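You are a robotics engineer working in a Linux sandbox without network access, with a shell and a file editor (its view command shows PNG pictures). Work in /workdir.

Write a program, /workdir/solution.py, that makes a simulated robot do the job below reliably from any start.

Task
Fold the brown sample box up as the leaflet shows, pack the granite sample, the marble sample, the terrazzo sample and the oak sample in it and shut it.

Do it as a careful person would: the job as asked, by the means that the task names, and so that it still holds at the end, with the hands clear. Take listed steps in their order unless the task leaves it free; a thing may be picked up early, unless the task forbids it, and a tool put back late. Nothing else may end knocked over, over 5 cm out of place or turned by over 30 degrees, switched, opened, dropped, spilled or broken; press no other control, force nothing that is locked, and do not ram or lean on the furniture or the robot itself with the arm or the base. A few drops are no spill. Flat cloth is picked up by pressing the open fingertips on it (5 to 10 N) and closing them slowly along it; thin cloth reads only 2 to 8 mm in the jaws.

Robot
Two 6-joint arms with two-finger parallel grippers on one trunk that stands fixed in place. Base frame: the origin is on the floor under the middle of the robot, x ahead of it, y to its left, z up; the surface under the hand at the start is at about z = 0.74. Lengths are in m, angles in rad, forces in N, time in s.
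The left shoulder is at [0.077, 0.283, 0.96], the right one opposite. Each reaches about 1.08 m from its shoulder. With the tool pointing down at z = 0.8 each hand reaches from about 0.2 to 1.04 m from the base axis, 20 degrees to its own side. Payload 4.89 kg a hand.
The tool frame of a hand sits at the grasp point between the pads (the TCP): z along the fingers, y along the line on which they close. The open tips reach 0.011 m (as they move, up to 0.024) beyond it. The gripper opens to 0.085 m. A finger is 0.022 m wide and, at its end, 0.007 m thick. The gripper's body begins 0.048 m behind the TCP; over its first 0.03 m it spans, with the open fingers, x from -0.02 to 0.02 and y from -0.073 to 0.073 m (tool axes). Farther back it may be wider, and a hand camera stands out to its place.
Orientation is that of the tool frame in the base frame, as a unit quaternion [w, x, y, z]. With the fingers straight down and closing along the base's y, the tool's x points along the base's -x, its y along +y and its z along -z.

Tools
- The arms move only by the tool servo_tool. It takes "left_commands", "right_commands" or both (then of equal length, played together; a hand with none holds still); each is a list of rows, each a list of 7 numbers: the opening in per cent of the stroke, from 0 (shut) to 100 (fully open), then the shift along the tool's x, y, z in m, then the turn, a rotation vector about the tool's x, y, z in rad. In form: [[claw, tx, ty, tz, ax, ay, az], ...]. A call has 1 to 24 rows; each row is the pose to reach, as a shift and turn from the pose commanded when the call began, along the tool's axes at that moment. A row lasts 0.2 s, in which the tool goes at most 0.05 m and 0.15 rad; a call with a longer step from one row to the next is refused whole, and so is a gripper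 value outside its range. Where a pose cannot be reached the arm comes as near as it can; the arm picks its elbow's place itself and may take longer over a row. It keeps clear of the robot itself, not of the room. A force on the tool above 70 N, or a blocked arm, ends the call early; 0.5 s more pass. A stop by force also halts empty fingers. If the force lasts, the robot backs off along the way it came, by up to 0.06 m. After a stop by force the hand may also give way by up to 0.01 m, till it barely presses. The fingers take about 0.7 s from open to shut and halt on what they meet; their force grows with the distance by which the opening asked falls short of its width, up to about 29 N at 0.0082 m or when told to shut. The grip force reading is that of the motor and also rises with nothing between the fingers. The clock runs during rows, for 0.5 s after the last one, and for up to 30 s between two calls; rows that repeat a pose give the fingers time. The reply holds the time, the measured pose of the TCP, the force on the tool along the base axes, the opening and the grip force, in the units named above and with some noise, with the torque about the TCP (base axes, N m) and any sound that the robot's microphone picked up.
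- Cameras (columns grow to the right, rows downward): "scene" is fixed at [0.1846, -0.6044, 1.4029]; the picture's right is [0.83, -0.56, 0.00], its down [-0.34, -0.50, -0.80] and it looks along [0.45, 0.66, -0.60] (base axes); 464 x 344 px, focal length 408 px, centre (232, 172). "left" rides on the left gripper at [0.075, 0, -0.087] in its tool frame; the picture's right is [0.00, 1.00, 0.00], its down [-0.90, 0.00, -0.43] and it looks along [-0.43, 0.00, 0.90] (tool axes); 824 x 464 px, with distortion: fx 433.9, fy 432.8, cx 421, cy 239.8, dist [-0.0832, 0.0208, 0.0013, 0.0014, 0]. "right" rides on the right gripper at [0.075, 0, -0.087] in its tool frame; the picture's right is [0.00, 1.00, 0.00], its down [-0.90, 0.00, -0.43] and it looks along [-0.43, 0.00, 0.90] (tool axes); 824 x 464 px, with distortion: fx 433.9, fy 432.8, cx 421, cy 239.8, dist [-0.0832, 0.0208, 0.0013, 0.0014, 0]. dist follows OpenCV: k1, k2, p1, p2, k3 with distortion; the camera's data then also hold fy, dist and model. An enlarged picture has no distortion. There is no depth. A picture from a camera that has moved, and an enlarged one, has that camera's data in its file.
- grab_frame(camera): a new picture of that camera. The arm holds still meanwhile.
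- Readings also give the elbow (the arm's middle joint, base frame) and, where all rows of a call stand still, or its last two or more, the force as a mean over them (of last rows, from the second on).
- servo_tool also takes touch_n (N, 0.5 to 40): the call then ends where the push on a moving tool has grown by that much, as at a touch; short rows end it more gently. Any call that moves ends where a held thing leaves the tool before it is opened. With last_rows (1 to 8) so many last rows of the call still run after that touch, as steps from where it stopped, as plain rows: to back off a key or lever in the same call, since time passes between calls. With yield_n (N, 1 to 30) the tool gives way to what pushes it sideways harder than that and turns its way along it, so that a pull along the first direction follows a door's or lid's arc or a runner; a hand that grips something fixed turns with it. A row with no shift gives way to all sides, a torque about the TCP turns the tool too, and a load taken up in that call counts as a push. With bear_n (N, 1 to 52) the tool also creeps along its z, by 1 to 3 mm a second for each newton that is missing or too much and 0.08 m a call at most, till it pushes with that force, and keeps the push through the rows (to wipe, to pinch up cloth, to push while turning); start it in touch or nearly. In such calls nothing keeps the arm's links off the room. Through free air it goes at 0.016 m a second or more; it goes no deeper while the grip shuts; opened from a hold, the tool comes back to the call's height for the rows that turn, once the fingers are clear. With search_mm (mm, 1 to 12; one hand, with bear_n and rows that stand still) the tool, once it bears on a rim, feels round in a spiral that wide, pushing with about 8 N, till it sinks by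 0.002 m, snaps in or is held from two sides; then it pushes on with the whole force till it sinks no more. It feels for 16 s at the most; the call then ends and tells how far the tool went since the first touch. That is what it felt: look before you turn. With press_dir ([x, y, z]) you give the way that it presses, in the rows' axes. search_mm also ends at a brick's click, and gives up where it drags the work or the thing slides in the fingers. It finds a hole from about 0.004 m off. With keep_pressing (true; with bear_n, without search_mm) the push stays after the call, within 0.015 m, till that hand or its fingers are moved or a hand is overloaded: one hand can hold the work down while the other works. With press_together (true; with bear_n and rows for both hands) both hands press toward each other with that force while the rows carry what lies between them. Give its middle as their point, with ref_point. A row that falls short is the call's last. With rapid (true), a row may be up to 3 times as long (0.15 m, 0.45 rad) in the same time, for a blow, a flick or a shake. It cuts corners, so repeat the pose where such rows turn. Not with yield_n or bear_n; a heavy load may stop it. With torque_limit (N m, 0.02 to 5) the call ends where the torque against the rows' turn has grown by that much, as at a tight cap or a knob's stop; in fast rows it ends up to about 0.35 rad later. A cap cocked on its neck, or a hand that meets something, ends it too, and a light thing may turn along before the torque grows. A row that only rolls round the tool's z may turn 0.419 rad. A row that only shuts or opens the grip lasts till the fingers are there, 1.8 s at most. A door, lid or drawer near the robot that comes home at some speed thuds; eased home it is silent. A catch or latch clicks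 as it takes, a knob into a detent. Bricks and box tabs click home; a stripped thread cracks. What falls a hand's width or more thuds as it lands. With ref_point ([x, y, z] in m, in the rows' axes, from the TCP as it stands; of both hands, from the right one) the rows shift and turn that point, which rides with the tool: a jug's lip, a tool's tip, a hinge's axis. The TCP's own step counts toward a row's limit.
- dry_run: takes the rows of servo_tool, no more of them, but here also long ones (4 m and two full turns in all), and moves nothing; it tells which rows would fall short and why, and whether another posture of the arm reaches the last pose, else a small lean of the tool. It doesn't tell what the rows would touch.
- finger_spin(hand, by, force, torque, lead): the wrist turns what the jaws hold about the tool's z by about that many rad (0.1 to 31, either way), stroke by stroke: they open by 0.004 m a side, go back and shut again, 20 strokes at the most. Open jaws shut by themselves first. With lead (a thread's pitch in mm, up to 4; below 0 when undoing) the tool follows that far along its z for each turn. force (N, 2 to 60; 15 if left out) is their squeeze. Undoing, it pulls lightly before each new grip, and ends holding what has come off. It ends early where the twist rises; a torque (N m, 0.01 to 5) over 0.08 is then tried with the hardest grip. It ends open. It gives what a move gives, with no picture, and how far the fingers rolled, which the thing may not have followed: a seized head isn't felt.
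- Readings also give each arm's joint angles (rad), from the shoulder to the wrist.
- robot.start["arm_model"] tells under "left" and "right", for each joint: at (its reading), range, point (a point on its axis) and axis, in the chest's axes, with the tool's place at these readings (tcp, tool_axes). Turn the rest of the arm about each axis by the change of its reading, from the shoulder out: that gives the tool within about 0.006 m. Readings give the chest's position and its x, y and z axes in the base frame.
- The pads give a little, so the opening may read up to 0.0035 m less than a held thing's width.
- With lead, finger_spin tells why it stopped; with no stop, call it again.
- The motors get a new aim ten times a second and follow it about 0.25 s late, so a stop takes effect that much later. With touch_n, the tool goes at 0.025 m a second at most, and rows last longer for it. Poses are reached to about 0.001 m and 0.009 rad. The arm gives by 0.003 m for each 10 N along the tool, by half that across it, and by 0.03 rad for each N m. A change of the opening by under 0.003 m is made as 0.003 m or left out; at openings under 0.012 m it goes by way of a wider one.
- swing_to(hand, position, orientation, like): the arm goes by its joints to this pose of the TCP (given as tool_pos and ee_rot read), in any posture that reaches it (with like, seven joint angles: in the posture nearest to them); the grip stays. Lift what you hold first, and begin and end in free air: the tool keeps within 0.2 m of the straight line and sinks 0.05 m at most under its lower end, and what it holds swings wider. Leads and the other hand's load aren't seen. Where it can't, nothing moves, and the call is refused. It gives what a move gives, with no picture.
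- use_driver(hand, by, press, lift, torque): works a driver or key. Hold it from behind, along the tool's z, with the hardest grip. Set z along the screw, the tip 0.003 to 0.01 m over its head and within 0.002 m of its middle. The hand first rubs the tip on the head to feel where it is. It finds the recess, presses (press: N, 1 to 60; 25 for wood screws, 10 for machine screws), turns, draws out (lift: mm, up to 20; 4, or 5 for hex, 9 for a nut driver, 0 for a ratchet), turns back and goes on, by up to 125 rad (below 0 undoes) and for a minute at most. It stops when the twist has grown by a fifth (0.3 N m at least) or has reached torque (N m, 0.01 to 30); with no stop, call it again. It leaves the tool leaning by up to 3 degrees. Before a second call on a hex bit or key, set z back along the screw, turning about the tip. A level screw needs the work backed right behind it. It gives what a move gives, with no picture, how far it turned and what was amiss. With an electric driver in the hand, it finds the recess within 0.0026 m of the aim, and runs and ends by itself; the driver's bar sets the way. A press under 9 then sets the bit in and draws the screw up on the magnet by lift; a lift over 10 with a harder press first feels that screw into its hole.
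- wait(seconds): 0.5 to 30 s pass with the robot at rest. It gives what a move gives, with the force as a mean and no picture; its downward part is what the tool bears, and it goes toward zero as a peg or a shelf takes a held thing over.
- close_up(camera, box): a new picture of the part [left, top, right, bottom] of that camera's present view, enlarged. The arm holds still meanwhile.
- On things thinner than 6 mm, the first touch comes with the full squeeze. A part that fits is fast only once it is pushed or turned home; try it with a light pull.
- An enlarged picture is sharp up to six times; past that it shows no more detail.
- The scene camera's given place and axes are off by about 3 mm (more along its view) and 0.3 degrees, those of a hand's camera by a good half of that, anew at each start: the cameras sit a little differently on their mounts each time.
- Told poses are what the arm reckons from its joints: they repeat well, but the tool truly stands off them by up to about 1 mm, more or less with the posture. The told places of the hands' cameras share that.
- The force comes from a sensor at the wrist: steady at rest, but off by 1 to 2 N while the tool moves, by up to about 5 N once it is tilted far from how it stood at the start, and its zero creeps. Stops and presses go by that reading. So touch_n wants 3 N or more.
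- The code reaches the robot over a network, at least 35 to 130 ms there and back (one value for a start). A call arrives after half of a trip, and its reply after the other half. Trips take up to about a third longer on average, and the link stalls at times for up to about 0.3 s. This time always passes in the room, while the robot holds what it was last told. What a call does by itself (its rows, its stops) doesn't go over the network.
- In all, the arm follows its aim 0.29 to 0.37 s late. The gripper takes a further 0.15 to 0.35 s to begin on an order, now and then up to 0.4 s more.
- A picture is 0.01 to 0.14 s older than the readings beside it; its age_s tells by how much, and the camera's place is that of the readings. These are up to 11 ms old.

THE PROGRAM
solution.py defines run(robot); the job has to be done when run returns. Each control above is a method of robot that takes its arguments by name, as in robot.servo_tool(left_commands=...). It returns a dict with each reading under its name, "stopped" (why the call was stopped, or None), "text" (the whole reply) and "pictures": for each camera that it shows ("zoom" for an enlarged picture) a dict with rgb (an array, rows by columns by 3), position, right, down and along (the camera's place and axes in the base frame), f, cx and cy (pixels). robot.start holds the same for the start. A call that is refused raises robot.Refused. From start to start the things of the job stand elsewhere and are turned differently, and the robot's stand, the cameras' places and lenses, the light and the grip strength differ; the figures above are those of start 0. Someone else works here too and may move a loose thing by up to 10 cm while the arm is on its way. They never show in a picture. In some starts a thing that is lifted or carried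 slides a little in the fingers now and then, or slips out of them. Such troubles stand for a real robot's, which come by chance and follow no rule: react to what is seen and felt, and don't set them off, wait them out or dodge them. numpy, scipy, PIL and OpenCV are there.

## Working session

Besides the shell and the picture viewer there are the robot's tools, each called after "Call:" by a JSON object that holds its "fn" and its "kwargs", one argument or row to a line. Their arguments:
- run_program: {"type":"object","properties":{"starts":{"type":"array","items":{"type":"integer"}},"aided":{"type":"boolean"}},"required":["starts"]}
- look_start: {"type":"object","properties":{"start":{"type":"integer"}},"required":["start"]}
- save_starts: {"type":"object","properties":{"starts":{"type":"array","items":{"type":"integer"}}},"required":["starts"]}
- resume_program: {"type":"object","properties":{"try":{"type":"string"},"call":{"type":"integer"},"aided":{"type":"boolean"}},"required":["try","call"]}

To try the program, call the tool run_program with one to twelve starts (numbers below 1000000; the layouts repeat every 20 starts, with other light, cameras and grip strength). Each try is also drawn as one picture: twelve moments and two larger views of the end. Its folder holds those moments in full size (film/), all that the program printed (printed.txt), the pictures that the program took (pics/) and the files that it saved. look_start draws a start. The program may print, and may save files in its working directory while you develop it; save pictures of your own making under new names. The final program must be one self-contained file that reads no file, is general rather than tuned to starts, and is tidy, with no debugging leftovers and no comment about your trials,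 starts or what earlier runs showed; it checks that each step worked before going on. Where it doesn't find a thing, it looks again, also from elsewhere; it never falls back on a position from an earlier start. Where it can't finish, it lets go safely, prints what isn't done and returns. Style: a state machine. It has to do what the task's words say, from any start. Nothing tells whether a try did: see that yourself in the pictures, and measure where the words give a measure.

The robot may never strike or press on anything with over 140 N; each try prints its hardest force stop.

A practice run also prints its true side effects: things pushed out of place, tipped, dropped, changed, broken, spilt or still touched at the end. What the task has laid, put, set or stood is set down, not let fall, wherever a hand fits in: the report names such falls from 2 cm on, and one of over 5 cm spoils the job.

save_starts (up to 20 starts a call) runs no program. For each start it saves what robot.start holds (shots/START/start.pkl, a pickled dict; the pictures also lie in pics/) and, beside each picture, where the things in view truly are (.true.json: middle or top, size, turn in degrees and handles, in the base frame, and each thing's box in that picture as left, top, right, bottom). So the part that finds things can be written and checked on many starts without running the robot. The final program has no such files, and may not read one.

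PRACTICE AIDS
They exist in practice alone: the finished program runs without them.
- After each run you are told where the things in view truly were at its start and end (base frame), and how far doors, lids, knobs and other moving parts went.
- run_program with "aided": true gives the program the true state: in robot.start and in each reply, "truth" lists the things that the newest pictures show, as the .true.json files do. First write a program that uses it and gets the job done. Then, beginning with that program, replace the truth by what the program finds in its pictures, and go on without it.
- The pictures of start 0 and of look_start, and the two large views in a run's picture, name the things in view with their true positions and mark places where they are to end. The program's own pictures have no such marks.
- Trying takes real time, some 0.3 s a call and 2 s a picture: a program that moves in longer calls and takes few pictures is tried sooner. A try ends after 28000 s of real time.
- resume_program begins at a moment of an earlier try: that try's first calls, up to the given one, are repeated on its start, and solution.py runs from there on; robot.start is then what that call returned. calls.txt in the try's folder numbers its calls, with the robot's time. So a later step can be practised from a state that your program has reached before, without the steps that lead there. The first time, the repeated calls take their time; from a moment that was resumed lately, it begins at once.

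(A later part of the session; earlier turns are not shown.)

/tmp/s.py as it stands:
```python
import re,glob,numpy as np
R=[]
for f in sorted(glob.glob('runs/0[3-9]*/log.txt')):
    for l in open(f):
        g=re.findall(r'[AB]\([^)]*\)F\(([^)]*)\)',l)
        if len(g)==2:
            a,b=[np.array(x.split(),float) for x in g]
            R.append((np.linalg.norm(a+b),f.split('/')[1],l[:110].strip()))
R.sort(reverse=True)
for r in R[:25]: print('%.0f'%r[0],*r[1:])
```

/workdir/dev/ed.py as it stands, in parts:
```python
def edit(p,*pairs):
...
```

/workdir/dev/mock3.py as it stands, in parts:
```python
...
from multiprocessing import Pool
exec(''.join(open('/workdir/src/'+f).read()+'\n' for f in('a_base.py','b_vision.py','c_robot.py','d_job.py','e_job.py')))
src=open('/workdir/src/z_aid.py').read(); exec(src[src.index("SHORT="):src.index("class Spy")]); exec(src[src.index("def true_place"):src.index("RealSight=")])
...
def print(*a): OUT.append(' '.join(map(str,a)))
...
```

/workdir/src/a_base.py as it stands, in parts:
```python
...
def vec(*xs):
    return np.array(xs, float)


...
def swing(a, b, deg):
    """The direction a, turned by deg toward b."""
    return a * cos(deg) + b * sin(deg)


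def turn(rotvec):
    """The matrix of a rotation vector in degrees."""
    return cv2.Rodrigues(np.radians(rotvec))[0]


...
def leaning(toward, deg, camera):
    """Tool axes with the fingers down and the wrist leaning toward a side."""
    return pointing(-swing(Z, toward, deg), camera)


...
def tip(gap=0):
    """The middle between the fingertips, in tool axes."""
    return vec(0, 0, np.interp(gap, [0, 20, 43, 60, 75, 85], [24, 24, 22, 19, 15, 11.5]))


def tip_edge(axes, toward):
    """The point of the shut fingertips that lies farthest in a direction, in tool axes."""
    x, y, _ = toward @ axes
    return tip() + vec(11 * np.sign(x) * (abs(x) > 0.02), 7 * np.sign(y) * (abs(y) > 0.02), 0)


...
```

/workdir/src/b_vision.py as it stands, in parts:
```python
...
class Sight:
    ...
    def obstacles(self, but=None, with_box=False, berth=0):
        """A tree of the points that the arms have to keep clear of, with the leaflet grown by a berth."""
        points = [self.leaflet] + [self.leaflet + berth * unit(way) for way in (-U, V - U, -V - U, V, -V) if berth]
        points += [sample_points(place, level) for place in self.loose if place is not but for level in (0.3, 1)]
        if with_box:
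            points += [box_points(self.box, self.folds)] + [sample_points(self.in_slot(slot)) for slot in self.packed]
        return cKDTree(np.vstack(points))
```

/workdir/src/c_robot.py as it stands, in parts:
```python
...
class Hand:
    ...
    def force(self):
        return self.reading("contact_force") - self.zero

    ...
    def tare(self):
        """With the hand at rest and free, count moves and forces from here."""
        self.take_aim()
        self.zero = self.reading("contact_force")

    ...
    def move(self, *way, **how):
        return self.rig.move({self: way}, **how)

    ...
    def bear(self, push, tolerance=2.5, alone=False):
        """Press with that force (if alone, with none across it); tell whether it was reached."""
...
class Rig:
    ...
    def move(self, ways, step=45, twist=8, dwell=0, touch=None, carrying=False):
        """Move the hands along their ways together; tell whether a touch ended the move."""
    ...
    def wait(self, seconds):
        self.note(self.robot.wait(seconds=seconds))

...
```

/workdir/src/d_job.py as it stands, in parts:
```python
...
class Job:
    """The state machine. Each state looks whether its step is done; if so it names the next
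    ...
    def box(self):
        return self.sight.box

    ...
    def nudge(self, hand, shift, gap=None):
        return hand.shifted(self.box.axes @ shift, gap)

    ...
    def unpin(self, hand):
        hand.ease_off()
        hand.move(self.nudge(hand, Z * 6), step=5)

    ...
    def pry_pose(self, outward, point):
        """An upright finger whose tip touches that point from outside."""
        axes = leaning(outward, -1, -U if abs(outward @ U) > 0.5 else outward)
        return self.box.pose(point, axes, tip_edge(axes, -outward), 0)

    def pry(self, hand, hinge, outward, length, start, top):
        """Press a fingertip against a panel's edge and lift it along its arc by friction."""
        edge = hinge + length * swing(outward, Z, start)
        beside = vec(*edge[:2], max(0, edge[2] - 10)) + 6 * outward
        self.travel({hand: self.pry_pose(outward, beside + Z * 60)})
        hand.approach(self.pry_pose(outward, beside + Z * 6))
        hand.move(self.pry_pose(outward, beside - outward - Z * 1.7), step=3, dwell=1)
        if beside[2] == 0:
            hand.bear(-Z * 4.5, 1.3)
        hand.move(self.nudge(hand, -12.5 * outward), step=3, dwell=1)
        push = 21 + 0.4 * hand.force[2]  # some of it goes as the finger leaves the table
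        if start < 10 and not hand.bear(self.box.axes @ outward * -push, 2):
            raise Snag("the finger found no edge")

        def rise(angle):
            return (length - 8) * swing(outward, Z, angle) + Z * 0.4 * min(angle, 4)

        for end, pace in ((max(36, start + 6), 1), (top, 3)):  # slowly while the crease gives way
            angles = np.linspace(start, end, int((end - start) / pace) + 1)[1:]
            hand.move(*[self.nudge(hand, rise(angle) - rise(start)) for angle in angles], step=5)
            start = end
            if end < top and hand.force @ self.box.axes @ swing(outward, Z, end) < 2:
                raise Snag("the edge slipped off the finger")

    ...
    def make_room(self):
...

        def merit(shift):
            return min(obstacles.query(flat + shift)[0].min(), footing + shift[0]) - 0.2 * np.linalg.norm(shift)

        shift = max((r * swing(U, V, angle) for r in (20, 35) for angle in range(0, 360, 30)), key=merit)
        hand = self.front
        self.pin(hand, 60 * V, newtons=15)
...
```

```bash
cd /workdir; cat > dev/ex_probe2.py <<'EOF'

def _probe(self):
    A,B=self.front,self.rear
    B.zero=B.zero*0; A.zero=A.zero*0
    pin=B.aim
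    def touch(u,tag):
        beside=vec(u,-196,0)
        try:
            A.move(self.pry_pose(-V,beside+Z*6),step=10,dwell=1); A.tare()
            A.move(self.pry_pose(-V,beside+V-Z*1.7),step=3,dwell=1)
            self.rig.wait(1.5)
            print('RES',tag,u,'ok',A.force.round(),B.force.round())
        except Snag as s:
            print('RES',tag,u,'STOP',self.rig.readings['text'][:0],str(s)[:90])
        A.move(self.nudge(A,Z*7),step=5)
    for load in (52,0,30,52):
        for u in (0,0,-8,8,-15,0):
            if load:
                B.bear(self.box.axes@(-8*V*load/52)-Z*load,3.5,alone=True)
            elif B.force[2]>3:
                self.unpin(B)
            touch(u,load)
        if not load: B.move(self.nudge(B,-Z*7),step=3,dwell=1)
Job.raise_front=_probe
EOF
python3 dev/build.py dev resume=raise_front run=057_start233 extra=dev/ex_probe2.py
```

```text
(no output)
```

Call:
{"fn": "resume_program", "kwargs": {
  "try": "057_start233",
  "call": 159,
  "aided": true
}}

```text
start 233: the program ran to its end; ended at 475 s after 113 calls; force stops 6, the hardest at 70 N; side effects: sb box is still touched; picture: runs/058_start233/film.png
truly, at the start (base frame, m): brown sample box middle [0.445, -0.104, 0.741], turned -15.0 degrees; granite sample middle [0.381, 0.316, 0.75], turned -129.0 degrees; brown sample box inside top [0.446, -0.103, 0.743], turned -15.0 degrees; marble sample middle [0.67, 0.317, 0.75], turned 123.0 degrees; terrazzo sample middle [0.695, -0.446, 0.75], turned -169.0 degrees; oak sample middle [0.63, -0.218, 0.75], turned 149.0 degrees; brown sample box lid flap middle [0.529, 0.203, 0.741], turned to 0.0 degrees (shut 90.0, open 0.0); brown sample box right front ear middle [0.528, -0.243, 0.741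], turned to -0.0 degrees (shut 90.0, open 0.0); brown sample box right lid wing middle [0.606, 0.081, 0.741], turned to 0.0 degrees (shut 90.0, open 0.0); brown sample box lid middle [0.502, 0.105, 0.741], turned to 0.0 degrees (shut 90.0, open 0.0); brown sample box inner wall middle [0.402, -0.265, 0.741], turned to -0.0 degrees (shut 90.0, open 0.0); brown sample box wall top middle [0.409, -0.238, 0.741], turned to -0.0 degrees (shut 90.0, open 0.0); brown sample box front wall middle [0.416, -0.212, 0.741], turned to -0.0 degrees (shut 90.0, open 0.0); brown sample box right side middle [0.557, -0.135, 0.741], turned to 0.0 degrees (shut 90.0, open 0.0); brown sample box left lid wing middle [0.401, 0.136, 0.741], turned to 0.0 degrees (shut 90.0, open 0.0); leaflet middle [0.827, -0.121, 0.873], turned -87.0 degrees
truly, at the end (base frame, m): brown sample box middle [0.444, -0.11, 0.741], turned -16.0 degrees; marble sample middle [0.67, 0.317, 0.75], turned 123.0 degrees; terrazzo sample middle [0.695, -0.446, 0.75], turned -169.0 degrees; oak sample middle [0.63, -0.218, 0.75], turned 149.0 degrees; brown sample box inner wall middle [0.399, -0.271, 0.742], turned to -0.0 degrees (shut 90.0, open 0.0); brown sample box back wall middle [0.474, -0.003, 0.741], turned to 0.0 degrees (shut 90.0, open 0.0); brown sample box wall top middle [0.407, -0.244, 0.742], turned to -0.0 degrees (shut 90.0, open 0.0); brown sample box left back ear middle [0.399, -0.011, 0.772], turned to 89.2 degrees (shut 90.0, open 0.0); brown sample box right back ear middle [0.534, -0.048, 0.771], turned to 87.6 degrees (shut 90.0, open 0.0); brown sample box front wall middle [0.414, -0.217, 0.742], turned to 0.0 degrees (shut 90.0, open 0.0); brown sample box left side middle [0.35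, -0.084, 0.765], turned to 76.6 degrees (shut 90.0, open 0.0); brown sample box right side middle [0.537, -0.136, 0.766], turned to 78.7 degrees (shut 90.0, open 0.0); brown sample box right front ear middle [0.487, -0.209, 0.771], turned to 88.4 degrees (shut 90.0, open 0.0); brown sample box lid middle [0.503, 0.099, 0.741], turned to -0.0 degrees (shut 90.0, open 0.0); brown sample box lid flap middle [0.53, 0.197, 0.742], turned to 0.0 degrees (shut 90.0, open 0.0); leaflet middle [0.827, -0.121, 0.873], turned -87.0 degrees
truly, parts that move: brown sample box lid flap turns from 90 (shut) to 0 (open) degrees: 0 at the start, 0 to 0 on the way, 0 at the end; brown sample box right front ear turns from 90 (shut) to 0 (open) degrees: -0 at the start, -1 to 151.3 on the way, 88.4 at the end; brown sample box right lid wing turns from 90 (shut) to 0 (open) degrees: 0 at the start, 0 to 0 on the way, 0 at the end; brown sample box lid turns from 90 (shut) to 0 (open) degrees: 0 at the start, -0.4 to 0 on the way, -0 at the end; brown sample box inner wall turns from 90 (shut) to 0 (open) degrees: -0 at the start, -0 to -0 on the way, -0 at the end; brown sample box wall top turns from 90 (shut) to 0 (open) degrees: -0 at the start, -0 to -0 on the way, -0 at the end; brown sample box front wall turns from 90 (shut) to 0 (open) degrees: -0 at the start, -0 to -0 on the way, 0 at the end; brown sample box right side turns from 90 (shut) to 0 (open) degrees: 0 at the start, 0 to 134.7 on the way, 78.7 at the end
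snags 0 end t 474.7 Rs=79 Ls=77 Rfe=88 Rbe=88 Lbe=89
```

```bash
cd /workdir; grep -a "^RES" runs/058_start233/log.txt | cut -c1-150;  grep -a -B2 -A1 "^[0-9].*passed" runs/058_start233/log.txt | cut -c1-100 | head -30
```

```text
RES 52 0 ok [-0. -0.  4.] [ 1.  7. 50.]
RES 52 0 ok [-0.  0.  5.] [ 1.  6. 50.]
RES 52 -8 ok [-1.  0.  5.] [ 2.  6. 50.]
RES 52 8 ok [-1. -2.  6.] [ 1.  6. 50.]
RES 52 -15 ok [-1. -1.  4.] [ 1.  5. 50.]
RES 52 0 ok [-0.  1.  5.] [ 1.  5. 50.]
RES 0 0 ok [-0.  0.  4.] [ 2.  5. 33.]
RES 0 0 ok [-1. -0.  6.] [ 2.  4. 33.]
RES 0 -8 ok [0. 0. 1.] [-1.  1.  3.]
RES 0 8 ok [-1. -1.  3.] [-0.  0.  2.]
RES 0 -15 STOP  stopped in row 4 (right hand): the force on the tool passed its limit at 70 N (the reading
RES 0 0 ok [-0. -1.  3.] [-0.  0.  0.]
RES 30 0 STOP  stopped in row 4 (right hand): the force on the tool passed its limit at 70 N (the reading
RES 30 0 ok [-1. -0.  4.] [-2.  6. 27.]
RES 30 -8 ok [-2.  2.  6.] [-2.  5. 27.]
RES 30 8 ok [-0. -1.  4.] [-2.  5. 27.]
RES 30 -15 ok [-1. -0.  5.] [-1.  5. 27.]
RES 30 0 STOP  stopped in row 4 (right hand): the force on the tool passed its limit at 70 N (the reading
RES 52 0 ok [-2. -0.  6.] [-0.  9. 50.]
RES 52 0 ok [-2. -0.  5.] [-0.  8. 50.]
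RES 52 -8 ok [ 0. -1.  5.] [-0.  8. 50.]
RES 52 8 ok [-0. -0.  4.] [-0.  8. 50.]
RES 52 -15 STOP  stopped in row 4 (right hand): the force on the tool passed its limit at 70 N (the reading
RES 52 0 STOP  stopped in row 4 (right hand): the force on the tool passed its limit at 70 N (the reading
43 t373 touch<_probe A(-8 -207 6)F(0 0 0) B(-0 35 8)F(1 5 33) Rs=79 Ls=77 Rfe=88 Rbe=88 Lbe=89 |1 -2
44 t375 touch<_probe A(-9 -206 1)F(1 0 1) B(-0 35 8)F(2 5 32) Rs=79 Ls=77 Rfe=88 Rbe=88 Lbe=89 |1 -2
45 t376 touch<_probe A(-9 -206 0)F(0 0 1) B(-0 35 9)F(-1 0 3) Rs=79 Ls=77 Rfe=88 Rbe=88 Lbe=89 |1 -2
RES 0 -8 ok [0. 0. 1.] [-1.  1.  3.]
--
50 t383 touch<_probe A(8 -206 6)F(0 0 -0) B(-0 35 9)F(-1 -0 2) Rs=79 Ls=77 Rfe=88 Rbe=88 Lbe=89 |1 -
51 t384 touch<_probe A(-15 -207 7)F(0 0 -1) B(-0 35 9)F(-0 0 2) Rs=79 Ls=77 Rfe=88 Rbe=88 Lbe=89 |1 
52 t386 touch<_probe A(-14 -206 0)F(-0 -0 0) B(-0 35 9)F(-0 -0 1) Rs=79 Ls=77 Rfe=88 Rbe=88 Lbe=89 |
RES 0 -15 STOP  stopped in row 4 (right hand): the force on the tool passed its limit at 70 N (the r
--
59 t396 bear<_probe A(-0 -205 6)F(0 -0 -0) B(-0 35 8)F(-3 5 27) Rs=79 Ls=77 Rfe=88 Rbe=88 Lbe=89 |1 
60 t397 touch<_probe A(0 -207 7)F(-0 -0 0) B(-0 35 8)F(-3 5 27) Rs=79 Ls=77 Rfe=88 Rbe=88 Lbe=89 |1 
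61 t398 touch<_probe A(0 -206 0)F(1 -0 1) B(0 35 9)F(-2 2 4) Rs=79 Ls=77 Rfe=88 Rbe=88 Lbe=89 |1 -2 
RES 30 0 STOP  stopped in row 4 (right hand): the force on the tool passed its limit at 70 N (the re
--
80 t426 touch<_probe A(-15 -206 5)F(0 -0 0) B(1 35 8)F(-2 4 27) Rs=79 Ls=77 Rfe=88 Rbe=88 Lbe=89 |1 
81 t428 touch<_probe A(1 -208 6)F(-0 -0 0) B(1 34 8)F(-3 4 28) Rs=79 Ls=77 Rfe=88 Rbe=88 Lbe=89 |1 -
82 t430 touch<_probe A(-0 -206 0)F(1 -0 1) B(1 35 9)F(-1 0 3) Rs=79 Ls=77 Rfe=88 Rbe=88 Lbe=89 |1 -2
RES 30 0 STOP  stopped in row 4 (right hand): the force on the tool passed its limit at 70 N (the re
--
103 t461 touch<_probe A(8 -206 6)F(0 -0 0) B(1 33 8)F(-2 7 51) Rs=79 Ls=77 Rfe=88 Rbe=88 Lbe=89 |2 -
104 t463 touch<_probe A(-15 -207 7)F(1 -0 0) B(1 33 8)F(-2 7 50) Rs=79 Ls=77 Rfe=88 Rbe=88 Lbe=89 |2
105 t464 touch<_probe A(-15 -206 -0)F(-3 -1 8) B(2 33 9)F(-2 1 4) Rs=79 Ls=77 Rfe=88 Rbe=88 Lbe=89 |
RES 52 -15 STOP  stopped in row 4 (right hand): the force on the tool passed its limit at 70 N (the 
--
110 t470 bear<_probe A(-15 -207 7)F(0 -0 -1) B(2 33 8)F(-2 7 53) Rs=79 Ls=77 Rfe=88 Rbe=88 Lbe=89 |3
111 t472 touch<_probe A(-0 -207 6)F(-0 -0 -0) B(2 33 8)F(-2 7 53) Rs=79 Ls=77 Rfe=88 Rbe=88 Lbe=89 |
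112 t474 touch<_probe A(-1 -206 0)F(-2 -0 -0) B(2 32 9)F(-3 1 5) Rs=79 Ls=77 Rfe=88 Rbe=88 Lbe=89 |3
RES 52 0 STOP  stopped in row 4 (right hand): the force on the tool passed its limit at 70 N (the re
```

```bash
cd /workdir; cat > dev/ex_probe2.py <<'EOF'

def _probe(self):
    A,B=self.front,self.rear
    self.unpin(B)
    def pose(point,lean,roll,gap,cam):
        axes=leaning(-V,lean,cam); axes=turn(V*roll)@axes
        ref=tip(gap)+(tip_edge(axes,-Z)-tip())
        return self.box.pose(point,axes,ref,gap)
    for tag,lean,roll,gap,cam,depth in (('base',-1,0,0,-V,1.7),('roll4',-1,4,0,-V,1.7),('lean-4',-4,0,0,-V,1.7),('gap6',-1,0,6,-V,1.7),('deep',-1,0,0,-V,4),('both',-4,4,0,-V,1.7),('light',-1,0,0,-V,0.7)):
        res=[]
        for u in (0,-8,8,-15,15,0,-8,8,-15,15,0,-8):
            p=vec(u,-212,0)
            try:
                A.move(pose(p+Z*6,lean,roll,gap,cam),step=10,dwell=1); A.tare()
                A.move(pose(p+V-Z*depth,lean,roll,gap,cam),step=3,dwell=1)
                f=A.force[2]
                A.move(self.nudge(A,8*V),step=3,dwell=4)
                res.append('STOP2' if self.rig.readings['stopped'] else '%.0f'%f)
            except Snag as s:
                res.append('STOP')
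            A.move(self.nudge(A,Z*7),step=5)
        print('RES',tag,*res)
Job.raise_front=_probe
EOF
python3 dev/build.py dev resume=raise_front run=057_start233 extra=dev/ex_probe2.py
```

```text
(no output)
```

Call:
{"fn": "resume_program", "kwargs": {
  "try": "057_start233",
  "call": 159,
  "aided": true
}}

```text
start 233: the program ran to its end; ended at 899 s after 394 calls; force stops 35, the hardest at 70 N; side effects: none; picture: runs/059_start233/film.png
truly, at the start (base frame, m): brown sample box middle [0.445, -0.104, 0.741], turned -15.0 degrees; granite sample middle [0.381, 0.316, 0.75], turned -129.0 degrees; brown sample box inside top [0.446, -0.103, 0.743], turned -15.0 degrees; marble sample middle [0.67, 0.317, 0.75], turned 123.0 degrees; terrazzo sample middle [0.695, -0.446, 0.75], turned -169.0 degrees; oak sample middle [0.63, -0.218, 0.75], turned 149.0 degrees; brown sample box lid flap middle [0.529, 0.203, 0.741], turned to 0.0 degrees (shut 90.0, open 0.0); brown sample box right front ear middle [0.528, -0.243, 0.741], turned to -0.0 degrees (shut 90.0, open 0.0); brown sample box right lid wing middle [0.606, 0.081, 0.741], turned to 0.0 degrees (shut 90.0, open 0.0); brown sample box lid middle [0.502, 0.105, 0.741], turned to 0.0 degrees (shut 90.0, open 0.0); brown sample box inner wall middle [0.402, -0.265, 0.741], turned to -0.0 degrees (shut 90.0, open 0.0); brown sample box wall top middle [0.409, -0.238, 0.741], turned to -0.0 degrees (shut 90.0, open 0.0); brown sample box front wall middle [0.416, -0.212, 0.741], turned to -0.0 degrees (shut 90.0, open 0.0); brown sample box right side middle [0.557, -0.135, 0.741], turned to 0.0 degrees (shut 90.0, open 0.0); brown sample box left lid wing middle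 [0.401, 0.136, 0.741], turned to 0.0 degrees (shut 90.0, open 0.0); leaflet middle [0.827, -0.121, 0.873], turned -87.0 degrees
truly, at the end (base frame, m): brown sample box middle [0.443, -0.106, 0.741], turned -16.0 degrees; marble sample middle [0.67, 0.317, 0.75], turned 123.0 degrees; terrazzo sample middle [0.695, -0.446, 0.75], turned -169.0 degrees; oak sample middle [0.63, -0.218, 0.75], turned 149.0 degrees; brown sample box inner wall middle [0.398, -0.266, 0.742], turned to -0.0 degrees (shut 90.0, open 0.0); brown sample box wall top middle [0.405, -0.24, 0.742], turned to -0.0 degrees (shut 90.0, open 0.0); brown sample box front wall middle [0.413, -0.213, 0.742], turned to 0.0 degrees (shut 90.0, open 0.0); brown sample box right front ear middle [0.485, -0.205, 0.771], turned to 88.6 degrees (shut 90.0, open 0.0); brown sample box left back ear middle [0.397, -0.006, 0.772], turned to 89.3 degrees (shut 90.0, open 0.0); brown sample box right back ear middle [0.532, -0.043, 0.771], turned to 87.7 degrees (shut 90.0, open 0.0); brown sample box back wall middle [0.472, 0.002, 0.742], turned to 0.0 degrees (shut 90.0, open 0.0); brown sample box lid middle [0.501, 0.104, 0.742], turned to -0.0 degrees (shut 90.0, open 0.0); brown sample box left side middle [0.349, -0.08, 0.766], turned to 76.7 degrees (shut 90.0, open 0.0); brown sample box right side middle [0.535, -0.131, 0.766], turned to 78.9 degrees (shut 90.0, open 0.0); brown sample box lid flap middle [0.528, 0.201, 0.742], turned to 0.0 degrees (shut 90.0, open 0.0); leaflet middle [0.827, -0.121, 0.873], turned -87.0 degrees
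truly, parts that move: brown sample box lid flap turns from 90 (shut) to 0 (open) degrees: 0 at the start, 0 to 0 on the way, 0 at the end; brown sample box right front ear turns from 90 (shut) to 0 (open) degrees: -0 at the start, -0 to 88.6 on the way, 88.6 at the end; brown sample box right lid wing turns from 90 (shut) to 0 (open) degrees: 0 at the start, 0 to 0 on the way, 0 at the end; brown sample box lid turns from 90 (shut) to 0 (open) degrees: 0 at the start, -0.3 to 0 on the way, -0 at the end; brown sample box inner wall turns from 90 (shut) to 0 (open) degrees: -0 at the start, -0 to -0 on the way, -0 at the end; brown sample box wall top turns from 90 (shut) to 0 (open) degrees: -0 at the start, -0 to -0 on the way, -0 at the end; brown sample box front wall turns from 90 (shut) to 0 (open) degrees: -0 at the start, -0 to -0 on the way, 0 at the end; brown sample box right side turns from 90 (shut) to 0 (open) degrees: 0 at the start, 0 to 78.9 on the way, 78.9 at the end
snags 3 end t 898.8 Rs=79 Ls=77 Rfe=89 Rbe=88 Lbe=89
```

```bash
cd /workdir; grep -a "^RES" runs/059_start233/log.txt | cut -c1-150
```

```text
RES base STOP 4 6 STOP STOP 4 6 STOP STOP STOP STOP STOP
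RES roll4 5 3 6 5 4 3 5 7 7 4 4 4
RES lean-4 STOP 4 STOP STOP STOP STOP 3 4 STOP 5 5 7
RES gap6 STOP 8 7 6 6 6 6 7 7 6 5 7
RES deep STOP 13 13 13 12 14 STOP 13 STOP STOP STOP STOP
RES both 7 5 5 4 4 3 6 5 5 4 6 6
RES light 2 3 5 4 5 2 1 1 0 4 2 3
```

```bash
cd /workdir; grep -a "^RES\|^_probe\|^[0-9].*passed" runs/059_start233/log.txt | cut -c1-60 | awk '/^RES|^_probe/{print n" stops; "$0; n=0; next}{n++}'; cat > dev/ex_probe2.py <<'EOF'

def _probe(self):
    A,B=self.front,self.rear
    self.unpin(B)
    def pose(point,lean,roll,gap,cam):
        axes=leaning(-V,lean,cam); axes=turn(V*roll)@axes
        return self.box.pose(point,axes,tip_edge(axes,V),gap)
    for tag,lean,roll,gap,cam,depth in (('roll2',-1,2,0,-V,1.7),('roll-2',-1,-2,0,-V,1.7),('roll3',-1,3,0,-V,1.7),('roll-3',-1,-3,0,-V,1.7),('roll-3deep',-1,-3,0,-V,3.5),('roll3deep',-1,3,0,-V,3.5)):
        res=[]
        for u in (0,-8,8,-15,15,0,-8,8,-15,15,0,-8):
            p=vec(u,-203,0)
            try:
                A.move(pose(p+Z*6,lean,roll,gap,cam),step=10,dwell=1); A.tare()
                A.move(pose(p+V-Z*depth,lean,roll,gap,cam),step=3,dwell=1)
                f=A.force[2]
                A.move(self.nudge(A,8*V),step=3,dwell=4)
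                A.move(self.nudge(A,Z*7),step=5)
                res.append('%.0f'%f)
            except Snag as s:
                res.append('STOP')
                with suppress(Snag): A.move(self.nudge(A,Z*7),step=5)
        print('RES',tag,*res)
Job.raise_front=_probe
EOF
python3 dev/build.py dev resume=raise_front run=057_start233 extra=dev/ex_probe2.py
```

```text
2 stops; _probe: stopped in row 1 (right hand): the force on the tool
3 stops; _probe: stopped in row 1 (right hand): the force on the tool
9 stops; _probe: stopped in row 1 (right hand): the force on the tool
8 stops; RES base STOP 4 6 STOP STOP 4 6 STOP STOP STOP STOP STOP
0 stops; RES roll4 5 3 6 5 4 3 5 7 7 4 4 4
6 stops; RES lean-4 STOP 4 STOP STOP STOP STOP 3 4 STOP 5 5 7
1 stops; RES gap6 STOP 8 7 6 6 6 6 7 7 6 5 7
6 stops; RES deep STOP 13 13 13 12 14 STOP 13 STOP STOP STOP STOP
0 stops; RES both 7 5 5 4 4 3 6 5 5 4 6 6
0 stops; RES light 2 3 5 4 5 2 1 1 0 4 2 3
```

Call:
{"fn": "resume_program", "kwargs": {
  "try": "057_start233",
  "call": 159,
  "aided": true
}}

```text
start 233: the program ran to its end; ended at 768 s after 293 calls; force stops 2, the hardest at 70 N; side effects: sb box is still touched; picture: runs/060_start233/film.png
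truly, at the start (base frame, m): brown sample box middle [0.445, -0.104, 0.741], turned -15.0 degrees; granite sample middle [0.381, 0.316, 0.75], turned -129.0 degrees; brown sample box inside top [0.446, -0.103, 0.743], turned -15.0 degrees; marble sample middle [0.67, 0.317, 0.75], turned 123.0 degrees; terrazzo sample middle [0.695, -0.446, 0.75], turned -169.0 degrees; oak sample middle [0.63, -0.218, 0.75], turned 149.0 degrees; brown sample box lid flap middle [0.529, 0.203, 0.741], turned to 0.0 degrees (shut 90.0, open 0.0); brown sample box right front ear middle [0.528, -0.243, 0.741], turned to -0.0 degrees (shut 90.0, open 0.0); brown sample box right lid wing middle [0.606, 0.081, 0.741], turned to 0.0 degrees (shut 90.0, open 0.0); brown sample box lid middle [0.502, 0.105, 0.741], turned to 0.0 degrees (shut 90.0, open 0.0); brown sample box inner wall middle [0.402, -0.265, 0.741], turned to -0.0 degrees (shut 90.0, open 0.0); brown sample box wall top middle [0.409, -0.238, 0.741], turned to -0.0 degrees (shut 90.0, open 0.0); brown sample box front wall middle [0.416, -0.212, 0.741], turned to -0.0 degrees (shut 90.0, open 0.0); brown sample box right side middle [0.557, -0.135, 0.741], turned to 0.0 degrees (shut 90.0, open 0.0); brown sample box left lid wing middle [0.401, 0.136, 0.741], turned to 0.0 degrees (shut 90.0, open 0.0); leaflet middle [0.827, -0.121, 0.873], turned -87.0 degrees
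truly, at the end (base frame, m): brown sample box middle [0.443, -0.106, 0.741], turned -16.0 degrees; marble sample middle [0.67, 0.317, 0.75], turned 123.0 degrees; terrazzo sample middle [0.695, -0.446, 0.75], turned -169.0 degrees; oak sample middle [0.63, -0.218, 0.75], turned 149.0 degrees; brown sample box inner wall middle [0.398, -0.267, 0.741], turned to 0.0 degrees (shut 90.0, open 0.0); brown sample box back wall middle [0.473, 0.001, 0.741], turned to 0.0 degrees (shut 90.0, open 0.0); brown sample box wall top middle [0.406, -0.24, 0.741], turned to -0.0 degrees (shut 90.0, open 0.0); brown sample box left back ear middle [0.397, -0.007, 0.772], turned to 89.0 degrees (shut 90.0, open 0.0); brown sample box right back ear middle [0.532, -0.043, 0.771], turned to 87.3 degrees (shut 90.0, open 0.0); brown sample box front wall middle [0.413, -0.213, 0.741], turned to -0.0 degrees (shut 90.0, open 0.0); brown sample box left side middle [0.349, -0.08, 0.765], turned to 76.3 degrees (shut 90.0, open 0.0); brown sample box right side middle [0.536, -0.132, 0.766], turned to 78.5 degrees (shut 90.0, open 0.0); brown sample box right front ear middle [0.486, -0.205, 0.771], turned to 88.2 degrees (shut 90.0, open 0.0); brown sample box lid middle [0.501, 0.103, 0.741], turned to -0.0 degrees (shut 90.0, open 0.0); brown sample box lid flap middle [0.528, 0.201, 0.741], turned to 0.0 degrees (shut 90.0, open 0.0); leaflet middle [0.827, -0.121, 0.873], turned -87.0 degrees
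truly, parts that move: brown sample box lid flap turns from 90 (shut) to 0 (open) degrees: 0 at the start, 0 to 0 on the way, 0 at the end; brown sample box right front ear turns from 90 (shut) to 0 (open) degrees: -0 at the start, -0 to 88.6 on the way, 88.2 at the end; brown sample box right lid wing turns from 90 (shut) to 0 (open) degrees: 0 at the start, 0 to 0 on the way, 0 at the end; brown sample box lid turns from 90 (shut) to 0 (open) degrees: 0 at the start, -0.3 to 0 on the way, -0 at the end; brown sample box inner wall turns from 90 (shut) to 0 (open) degrees: -0 at the start, -0 to -0 on the way, 0 at the end; brown sample box wall top turns from 90 (shut) to 0 (open) degrees: -0 at the start, -0 to -0 on the way, -0 at the end; brown sample box front wall turns from 90 (shut) to 0 (open) degrees: -0 at the start, -0 to -0 on the way, -0 at the end; brown sample box right side turns from 90 (shut) to 0 (open) degrees: 0 at the start, 0 to 78.9 on the way, 78.5 at the end
snags 0 end t 767.8 Rs=78 Ls=76 Rfe=88 Rbe=87 Lbe=89
```

```bash
cd /workdir; grep -a "^RES\|^_probe" runs/060_start233/log.txt | cut -c1-150
```

```text
RES roll2 6 STOP 7 5 6 7 6 5 7 5 4 7
RES roll-2 7 6 6 6 6 4 7 5 6 6 6 6
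RES roll3 7 6 7 5 6 4 4 6 8 6 6 5
RES roll-3 6 6 6 6 5 4 6 7 6 3 7 6
RES roll-3deep 10 11 12 9 12 8 12 STOP 14 12 10 13
RES roll3deep 12 11 11 10 12 11 11 10 9 10 9 10
```

```bash
cd /workdir; python3 - <<'EOF'
import sys; sys.path.insert(0,'dev'); from ed import edit
edit('d_job.py',
('''        """An upright finger whose tip touches that point from outside."""
        axes = leaning(outward, -1, -U if abs(outward @ U) > 0.5 else outward)
''','''        """The shut fingers touch that point from outside, upright but rolled so that only one meets the table."""
        axes = turn(4 * outward) @ leaning(outward, -1, -U if abs(outward @ U) > 0.5 else outward)
'''),
("beside - outward - Z * 1.7)","beside - outward - Z * 1.2)"),
('''        def merit(shift):
            return min(obstacles.query(flat + shift)[0].min(), footing + shift[0]) - 0.2 * np.linalg.norm(shift)

        shift = max((r * swing(U, V, angle) for r in (20, 35) for angle in range(0, 360, 30)), key=merit)
''','''        def merit(shift):
            return min(obstacles.query(flat + shift)[0].min(), footing + shift[0])

        shift = max((20 * swing(U, V, angle) for angle in range(0, 360, 30)), key=merit)
'''))
EOF
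export OMP_NUM_THREADS=1 OPENBLAS_NUM_THREADS=1; python3 dev/mock3.py 2>&1 | tail -20 | cut -c1-200; python3 dev/build.py dev stop=roll_front; grep -a "edge\|make_room" runs/057_start222/log.txt | cut -c1-150
```

```text
0 raise_sides ['right', 55] 7
1 raise_sides ['left', 30] 7; travel<raise_sides 1 11 (4)
2 raise_sides ['left', 70] -0; travel<raise_sides 1 49 (-2)
3 raise_sides ['left', 30] 11; travel<raise_sides 1 11 (4)
4 travel<raise_sides 1 49 (-2); hold_tray [-1, 40] 12
5 travel<raise_sides 1 49 (-2)
6 travel<raise_sides 2 49 (-2); hold_tray [-1, 40] 11
7 raise_sides ['left', 30] 6; travel<raise_sides 1 49 (-2)
8 travel<raise_sides 2 45 (-2); hold_tray [-1, 40] 6; hold_tray [-1, 40] 9
9 travel<raise_sides 1 49 (-2); hold_tray [-1, 40] 9
10 raise_sides ['left', 55] 5; travel<raise_sides 1 49 (-2)
11 travel<raise_sides 1 49 (-2)
12 travel<raise_sides 1 49 (-2); hold_tray [-1, 40] 10
13 raise_sides ['left', 55] 6; tuck_wings [1, 20, 20, 10] 9
14 raise_sides ['right', 30] 16; travel<raise_sides 1 54 (4)
15 travel<raise_sides 1 49 (-2)
16 travel<raise_sides 1 49 (-2)
17 travel<raise_sides 2 49 (-2); hold_tray [-1, 40] 12
18 travel<raise_sides 1 49 (-2)
19 raise_sides ['left', 30] 18; travel<raise_sides 1 11 (4); hold_tray [-1, 30] 12
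  edge 482.0
62 t107 pin<make_room A(0 70 8)F(-2 1 9) Rs=78 |0 0
66 t113 make_room A(35 57 8)F(-5 0 13) Rs=77 |28 -8
68 t115 unpin<make_room A(36 57 13)F(-0 -1 -0) Rs=77 |28 -8
```

```bash
cd /workdir; cat dev/mock3.py | head -60
```

```text
"""run the whole Job against an ideal robot for many layouts; report clearances by state"""
import sys,os,builtins,inspect,time; sys.path.insert(0,'/workdir/dev'); os.chdir('/tmp')
import kin,pickle
from multiprocessing import Pool
exec(''.join(open('/workdir/src/'+f).read()+'\n' for f in('a_base.py','b_vision.py','c_robot.py','d_job.py','e_job.py')))
src=open('/workdir/src/z_aid.py').read(); exec(src[src.index("SHORT="):src.index("class Spy")]); exec(src[src.index("def true_place"):src.index("RealSight=")])
OUT=[]
def print(*a): OUT.append(' '.join(map(str,a)))
STATES=[n for n in dir(Job) if n.startswith(('survey','raise_','make_','fold_ears','fold_wings','fold_flap','roll_front','pack','tuck_','press_','reopen'))]
class M(kin.Mock):
    def __init__(s,n):
        s.job=None; super().__init__(n); st=pickle.load(open('/workdir/shots/%d/start.pkl'%n,'rb')); s.start.update({k:st[k] for k in('arm_model','chest position')})
    def reply(s):
        r=super().reply(); r['text']='click'
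        for h,a in s.arm.items(): r[h+'_joint angles']=np.insert(a.q,2,0)
        return r
    def servo_tool(s,**kw):
        fs=[x.function for x in inspect.stack(0)]; s.tag=([f for f in fs if f in STATES]+['back_off'])[0]; s.free='travel' in fs
        for h in s.arm:
            r=np.array(kw.get(h+'_commands',[[0]*7]))
            assert len(r)<=24
            q=Rotation.from_rotvec(np.vstack([[0,0,0],r[:,4:]])); assert (q[:-1].inv()*q[1:]).magnitude().max()<=.15 and np.linalg.norm(np.diff(np.vstack([[0,0,0],r[:,1:4]]),axis=0),axis=1).max()<=.05
        if s.free: s.tree=cKDTree(box_points(s.job.box,s.job.folds)/1000); s.moving=[h for h in s.arm if h+'_commands' in kw]
        return super().servo_tool(**kw)
    def check(s):
        super().check()
        if s.free:
            for h in s.moving:
                S,n=s.arm[h].spheres(s.gap[h]); d=s.tree.query(S[:,:3])[0]-S[:,3]
                if s.arm[h].last[0][2]>.74+.12: s.rec('box',d.min()*1000,h[0]+n[d.argmin()])
kin.LIM.update(box=8,samp=3,leaf=20,arms=17,lim=4,sv=25,table=10)
Hand.bear=lambda s,*a,**k: True
Hand.force=property(lambda s: (s.rig.job.box.axes@vec(20*np.sign(s.rig.job.box.where(s.aim)[0]),-20,20)))
def _gap(s):
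    f=sys._getframe(1); n=f.f_code.co_name
    return s.rig.robot.gap[s.name] or (3 if n in('pinch','grip_card') else 9 if n=='roll_front' else f.f_locals['width'] if n=='take_sample' else f.f_locals['slot'].width if n=='carry' else 0)
Hand.gap=property(lambda s: (lambda f: s.rig.robot.gap[s.name] if s.rig.robot.gap[s.name]>7.5 else (3 if f.f_code.co_name in('pinch','grip_card') else 9 if f.f_code.co_name=='roll_front' else f.f_locals['width'] if f.f_code.co_name=='take_sample' else f.f_locals['slot'].width if f.f_code.co_name=='carry' else s.rig.robot.gap[s.name]))(sys._getframe(1)))
RS=Sight
class Sight(RS):
    def take(s,hand): return None
    def find_blank(s,v):
        b=true_place(s.rig.robot.T); s.box=b; return True
    def calibrate(s,v): return True
    def follow(s,v,p):
        if s.folds['front']>30 and not hasattr(s,'crept'): s.crept=1; s.box=Place(s.box.x+CREPT,s.box.y,s.box.heading,s.box.sense)
        return True
    def find_leaflet(s,v):
        y0,x0,y1,x1=np.array(LEAF[s.rig.robot.n])*1000; line=np.linspace((x0,y0,TABLE),(x1,y1,TABLE),75); f=unit(np.cross(Z,line[-1]-line[0])); f*=np.sign(f[0])
        s.leaflet=np.vstack([line+r*swing(Z,f,LEAFLET_LEAN) for r in range(0,320,8)])
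    def find_table_edge(s,v): s.table_edge=[340, 340, 482, 388, 294, 482, 388, 436, 342, 292, 292, 436, 436, 292, 388, 440, 340, 436, 436, 390][s.rig.robot.n]
    def spot_samples(s,v):
        if not s.loose and not s.packed:
            for n in SAMPLE_NAMES:
                t=s.rig.robot.T[n+' sample']; s.loose[Place(t['centre'][0]*1000,t['centre'][1]*1000,t['yaw'])]=n
    def inspect(s,v,p): del s.rig.robot.T[s.loose[p]+' sample']; return p
CREPT=10
_best=best
def best(options,f,enough=6):
    options=list(options); o=_best(options,f,enough); fn=inspect.stack(0)[1].function; fn=inspect.stack(0)[2].function if fn=='choose' else fn
    sh=lambda x: [sh(y) for y in x] if isinstance(x,tuple) else getattr(x,'name',x)
```

```bash
cd /workdir; sed -n 61,100p dev/mock3.py; export OMP_NUM_THREADS=1 OPENBLAS_NUM_THREADS=1; python3 dev/mock3.py 5 -v | cut -c1-170 | head -30
```

```text
    if fn=='travel':
        if o[0] is not options[0] or o[1]<enough: print('travel<'+[x.function for x in inspect.stack(0) if x.function in STATES][0],[x is o[0] for x in options].index(True),'%.0f'%o[1],'(%.0f)'%f(options[0]))
    elif VERB or o[1]<enough or fn=='raise_sides' and o[0] is not options[0]: print(fn,sh(o[0]),'%.0f'%o[1])
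    return o
_pc=Job.plan_carry
def pc(s,sample,slot):
    t=time.time(); o=_pc(s,sample,slot)
    if VERB or o is None: print('carry',s.sight.loose[sample],slot[:2],o and (o.hand.name,o.take,o.put,o.height,[d[0] for d in o.detour[:1]]),'%.1fs'%(time.time()-t))
    return o
Job.plan_carry=pc
VERB='-v' in sys.argv
def one(n):
    OUT.clear(); m=M(n); job=Job(m); m.job=job; job.rig.job=job
    try: job.run()
    except Exception as e:
        import traceback; print(traceback.format_exc()[-400:])
    m.arm=m.job=m.tree=m.start=None; m.out=list(OUT); return m
if __name__=='__main__':
    ns=[int(a) for a in sys.argv[1:] if a.isdigit()] or range(20)
    with Pool(2) as p: ms=p.map(one,ns,1)
    kin.report(ms); builtins.print('t',ms[0].t)
    for m in ms:
        if m.out: builtins.print(m.n,'; '.join(dict.fromkeys(m.out))[:1500])
raise_sides big   5:52(lw3-rknu) 
roll_front big   5:31(lknu-rw3) 
t 635.2000000000106
5 raise_sides ['right', 30] 5; raise_sides ['right', 30] 6; travel<raise_sides 1 49 (-2); raise_front 0 64; roll_front [1, 39, -1] 25; hold_tray [-1, 40] 23; hold_tray [-
```

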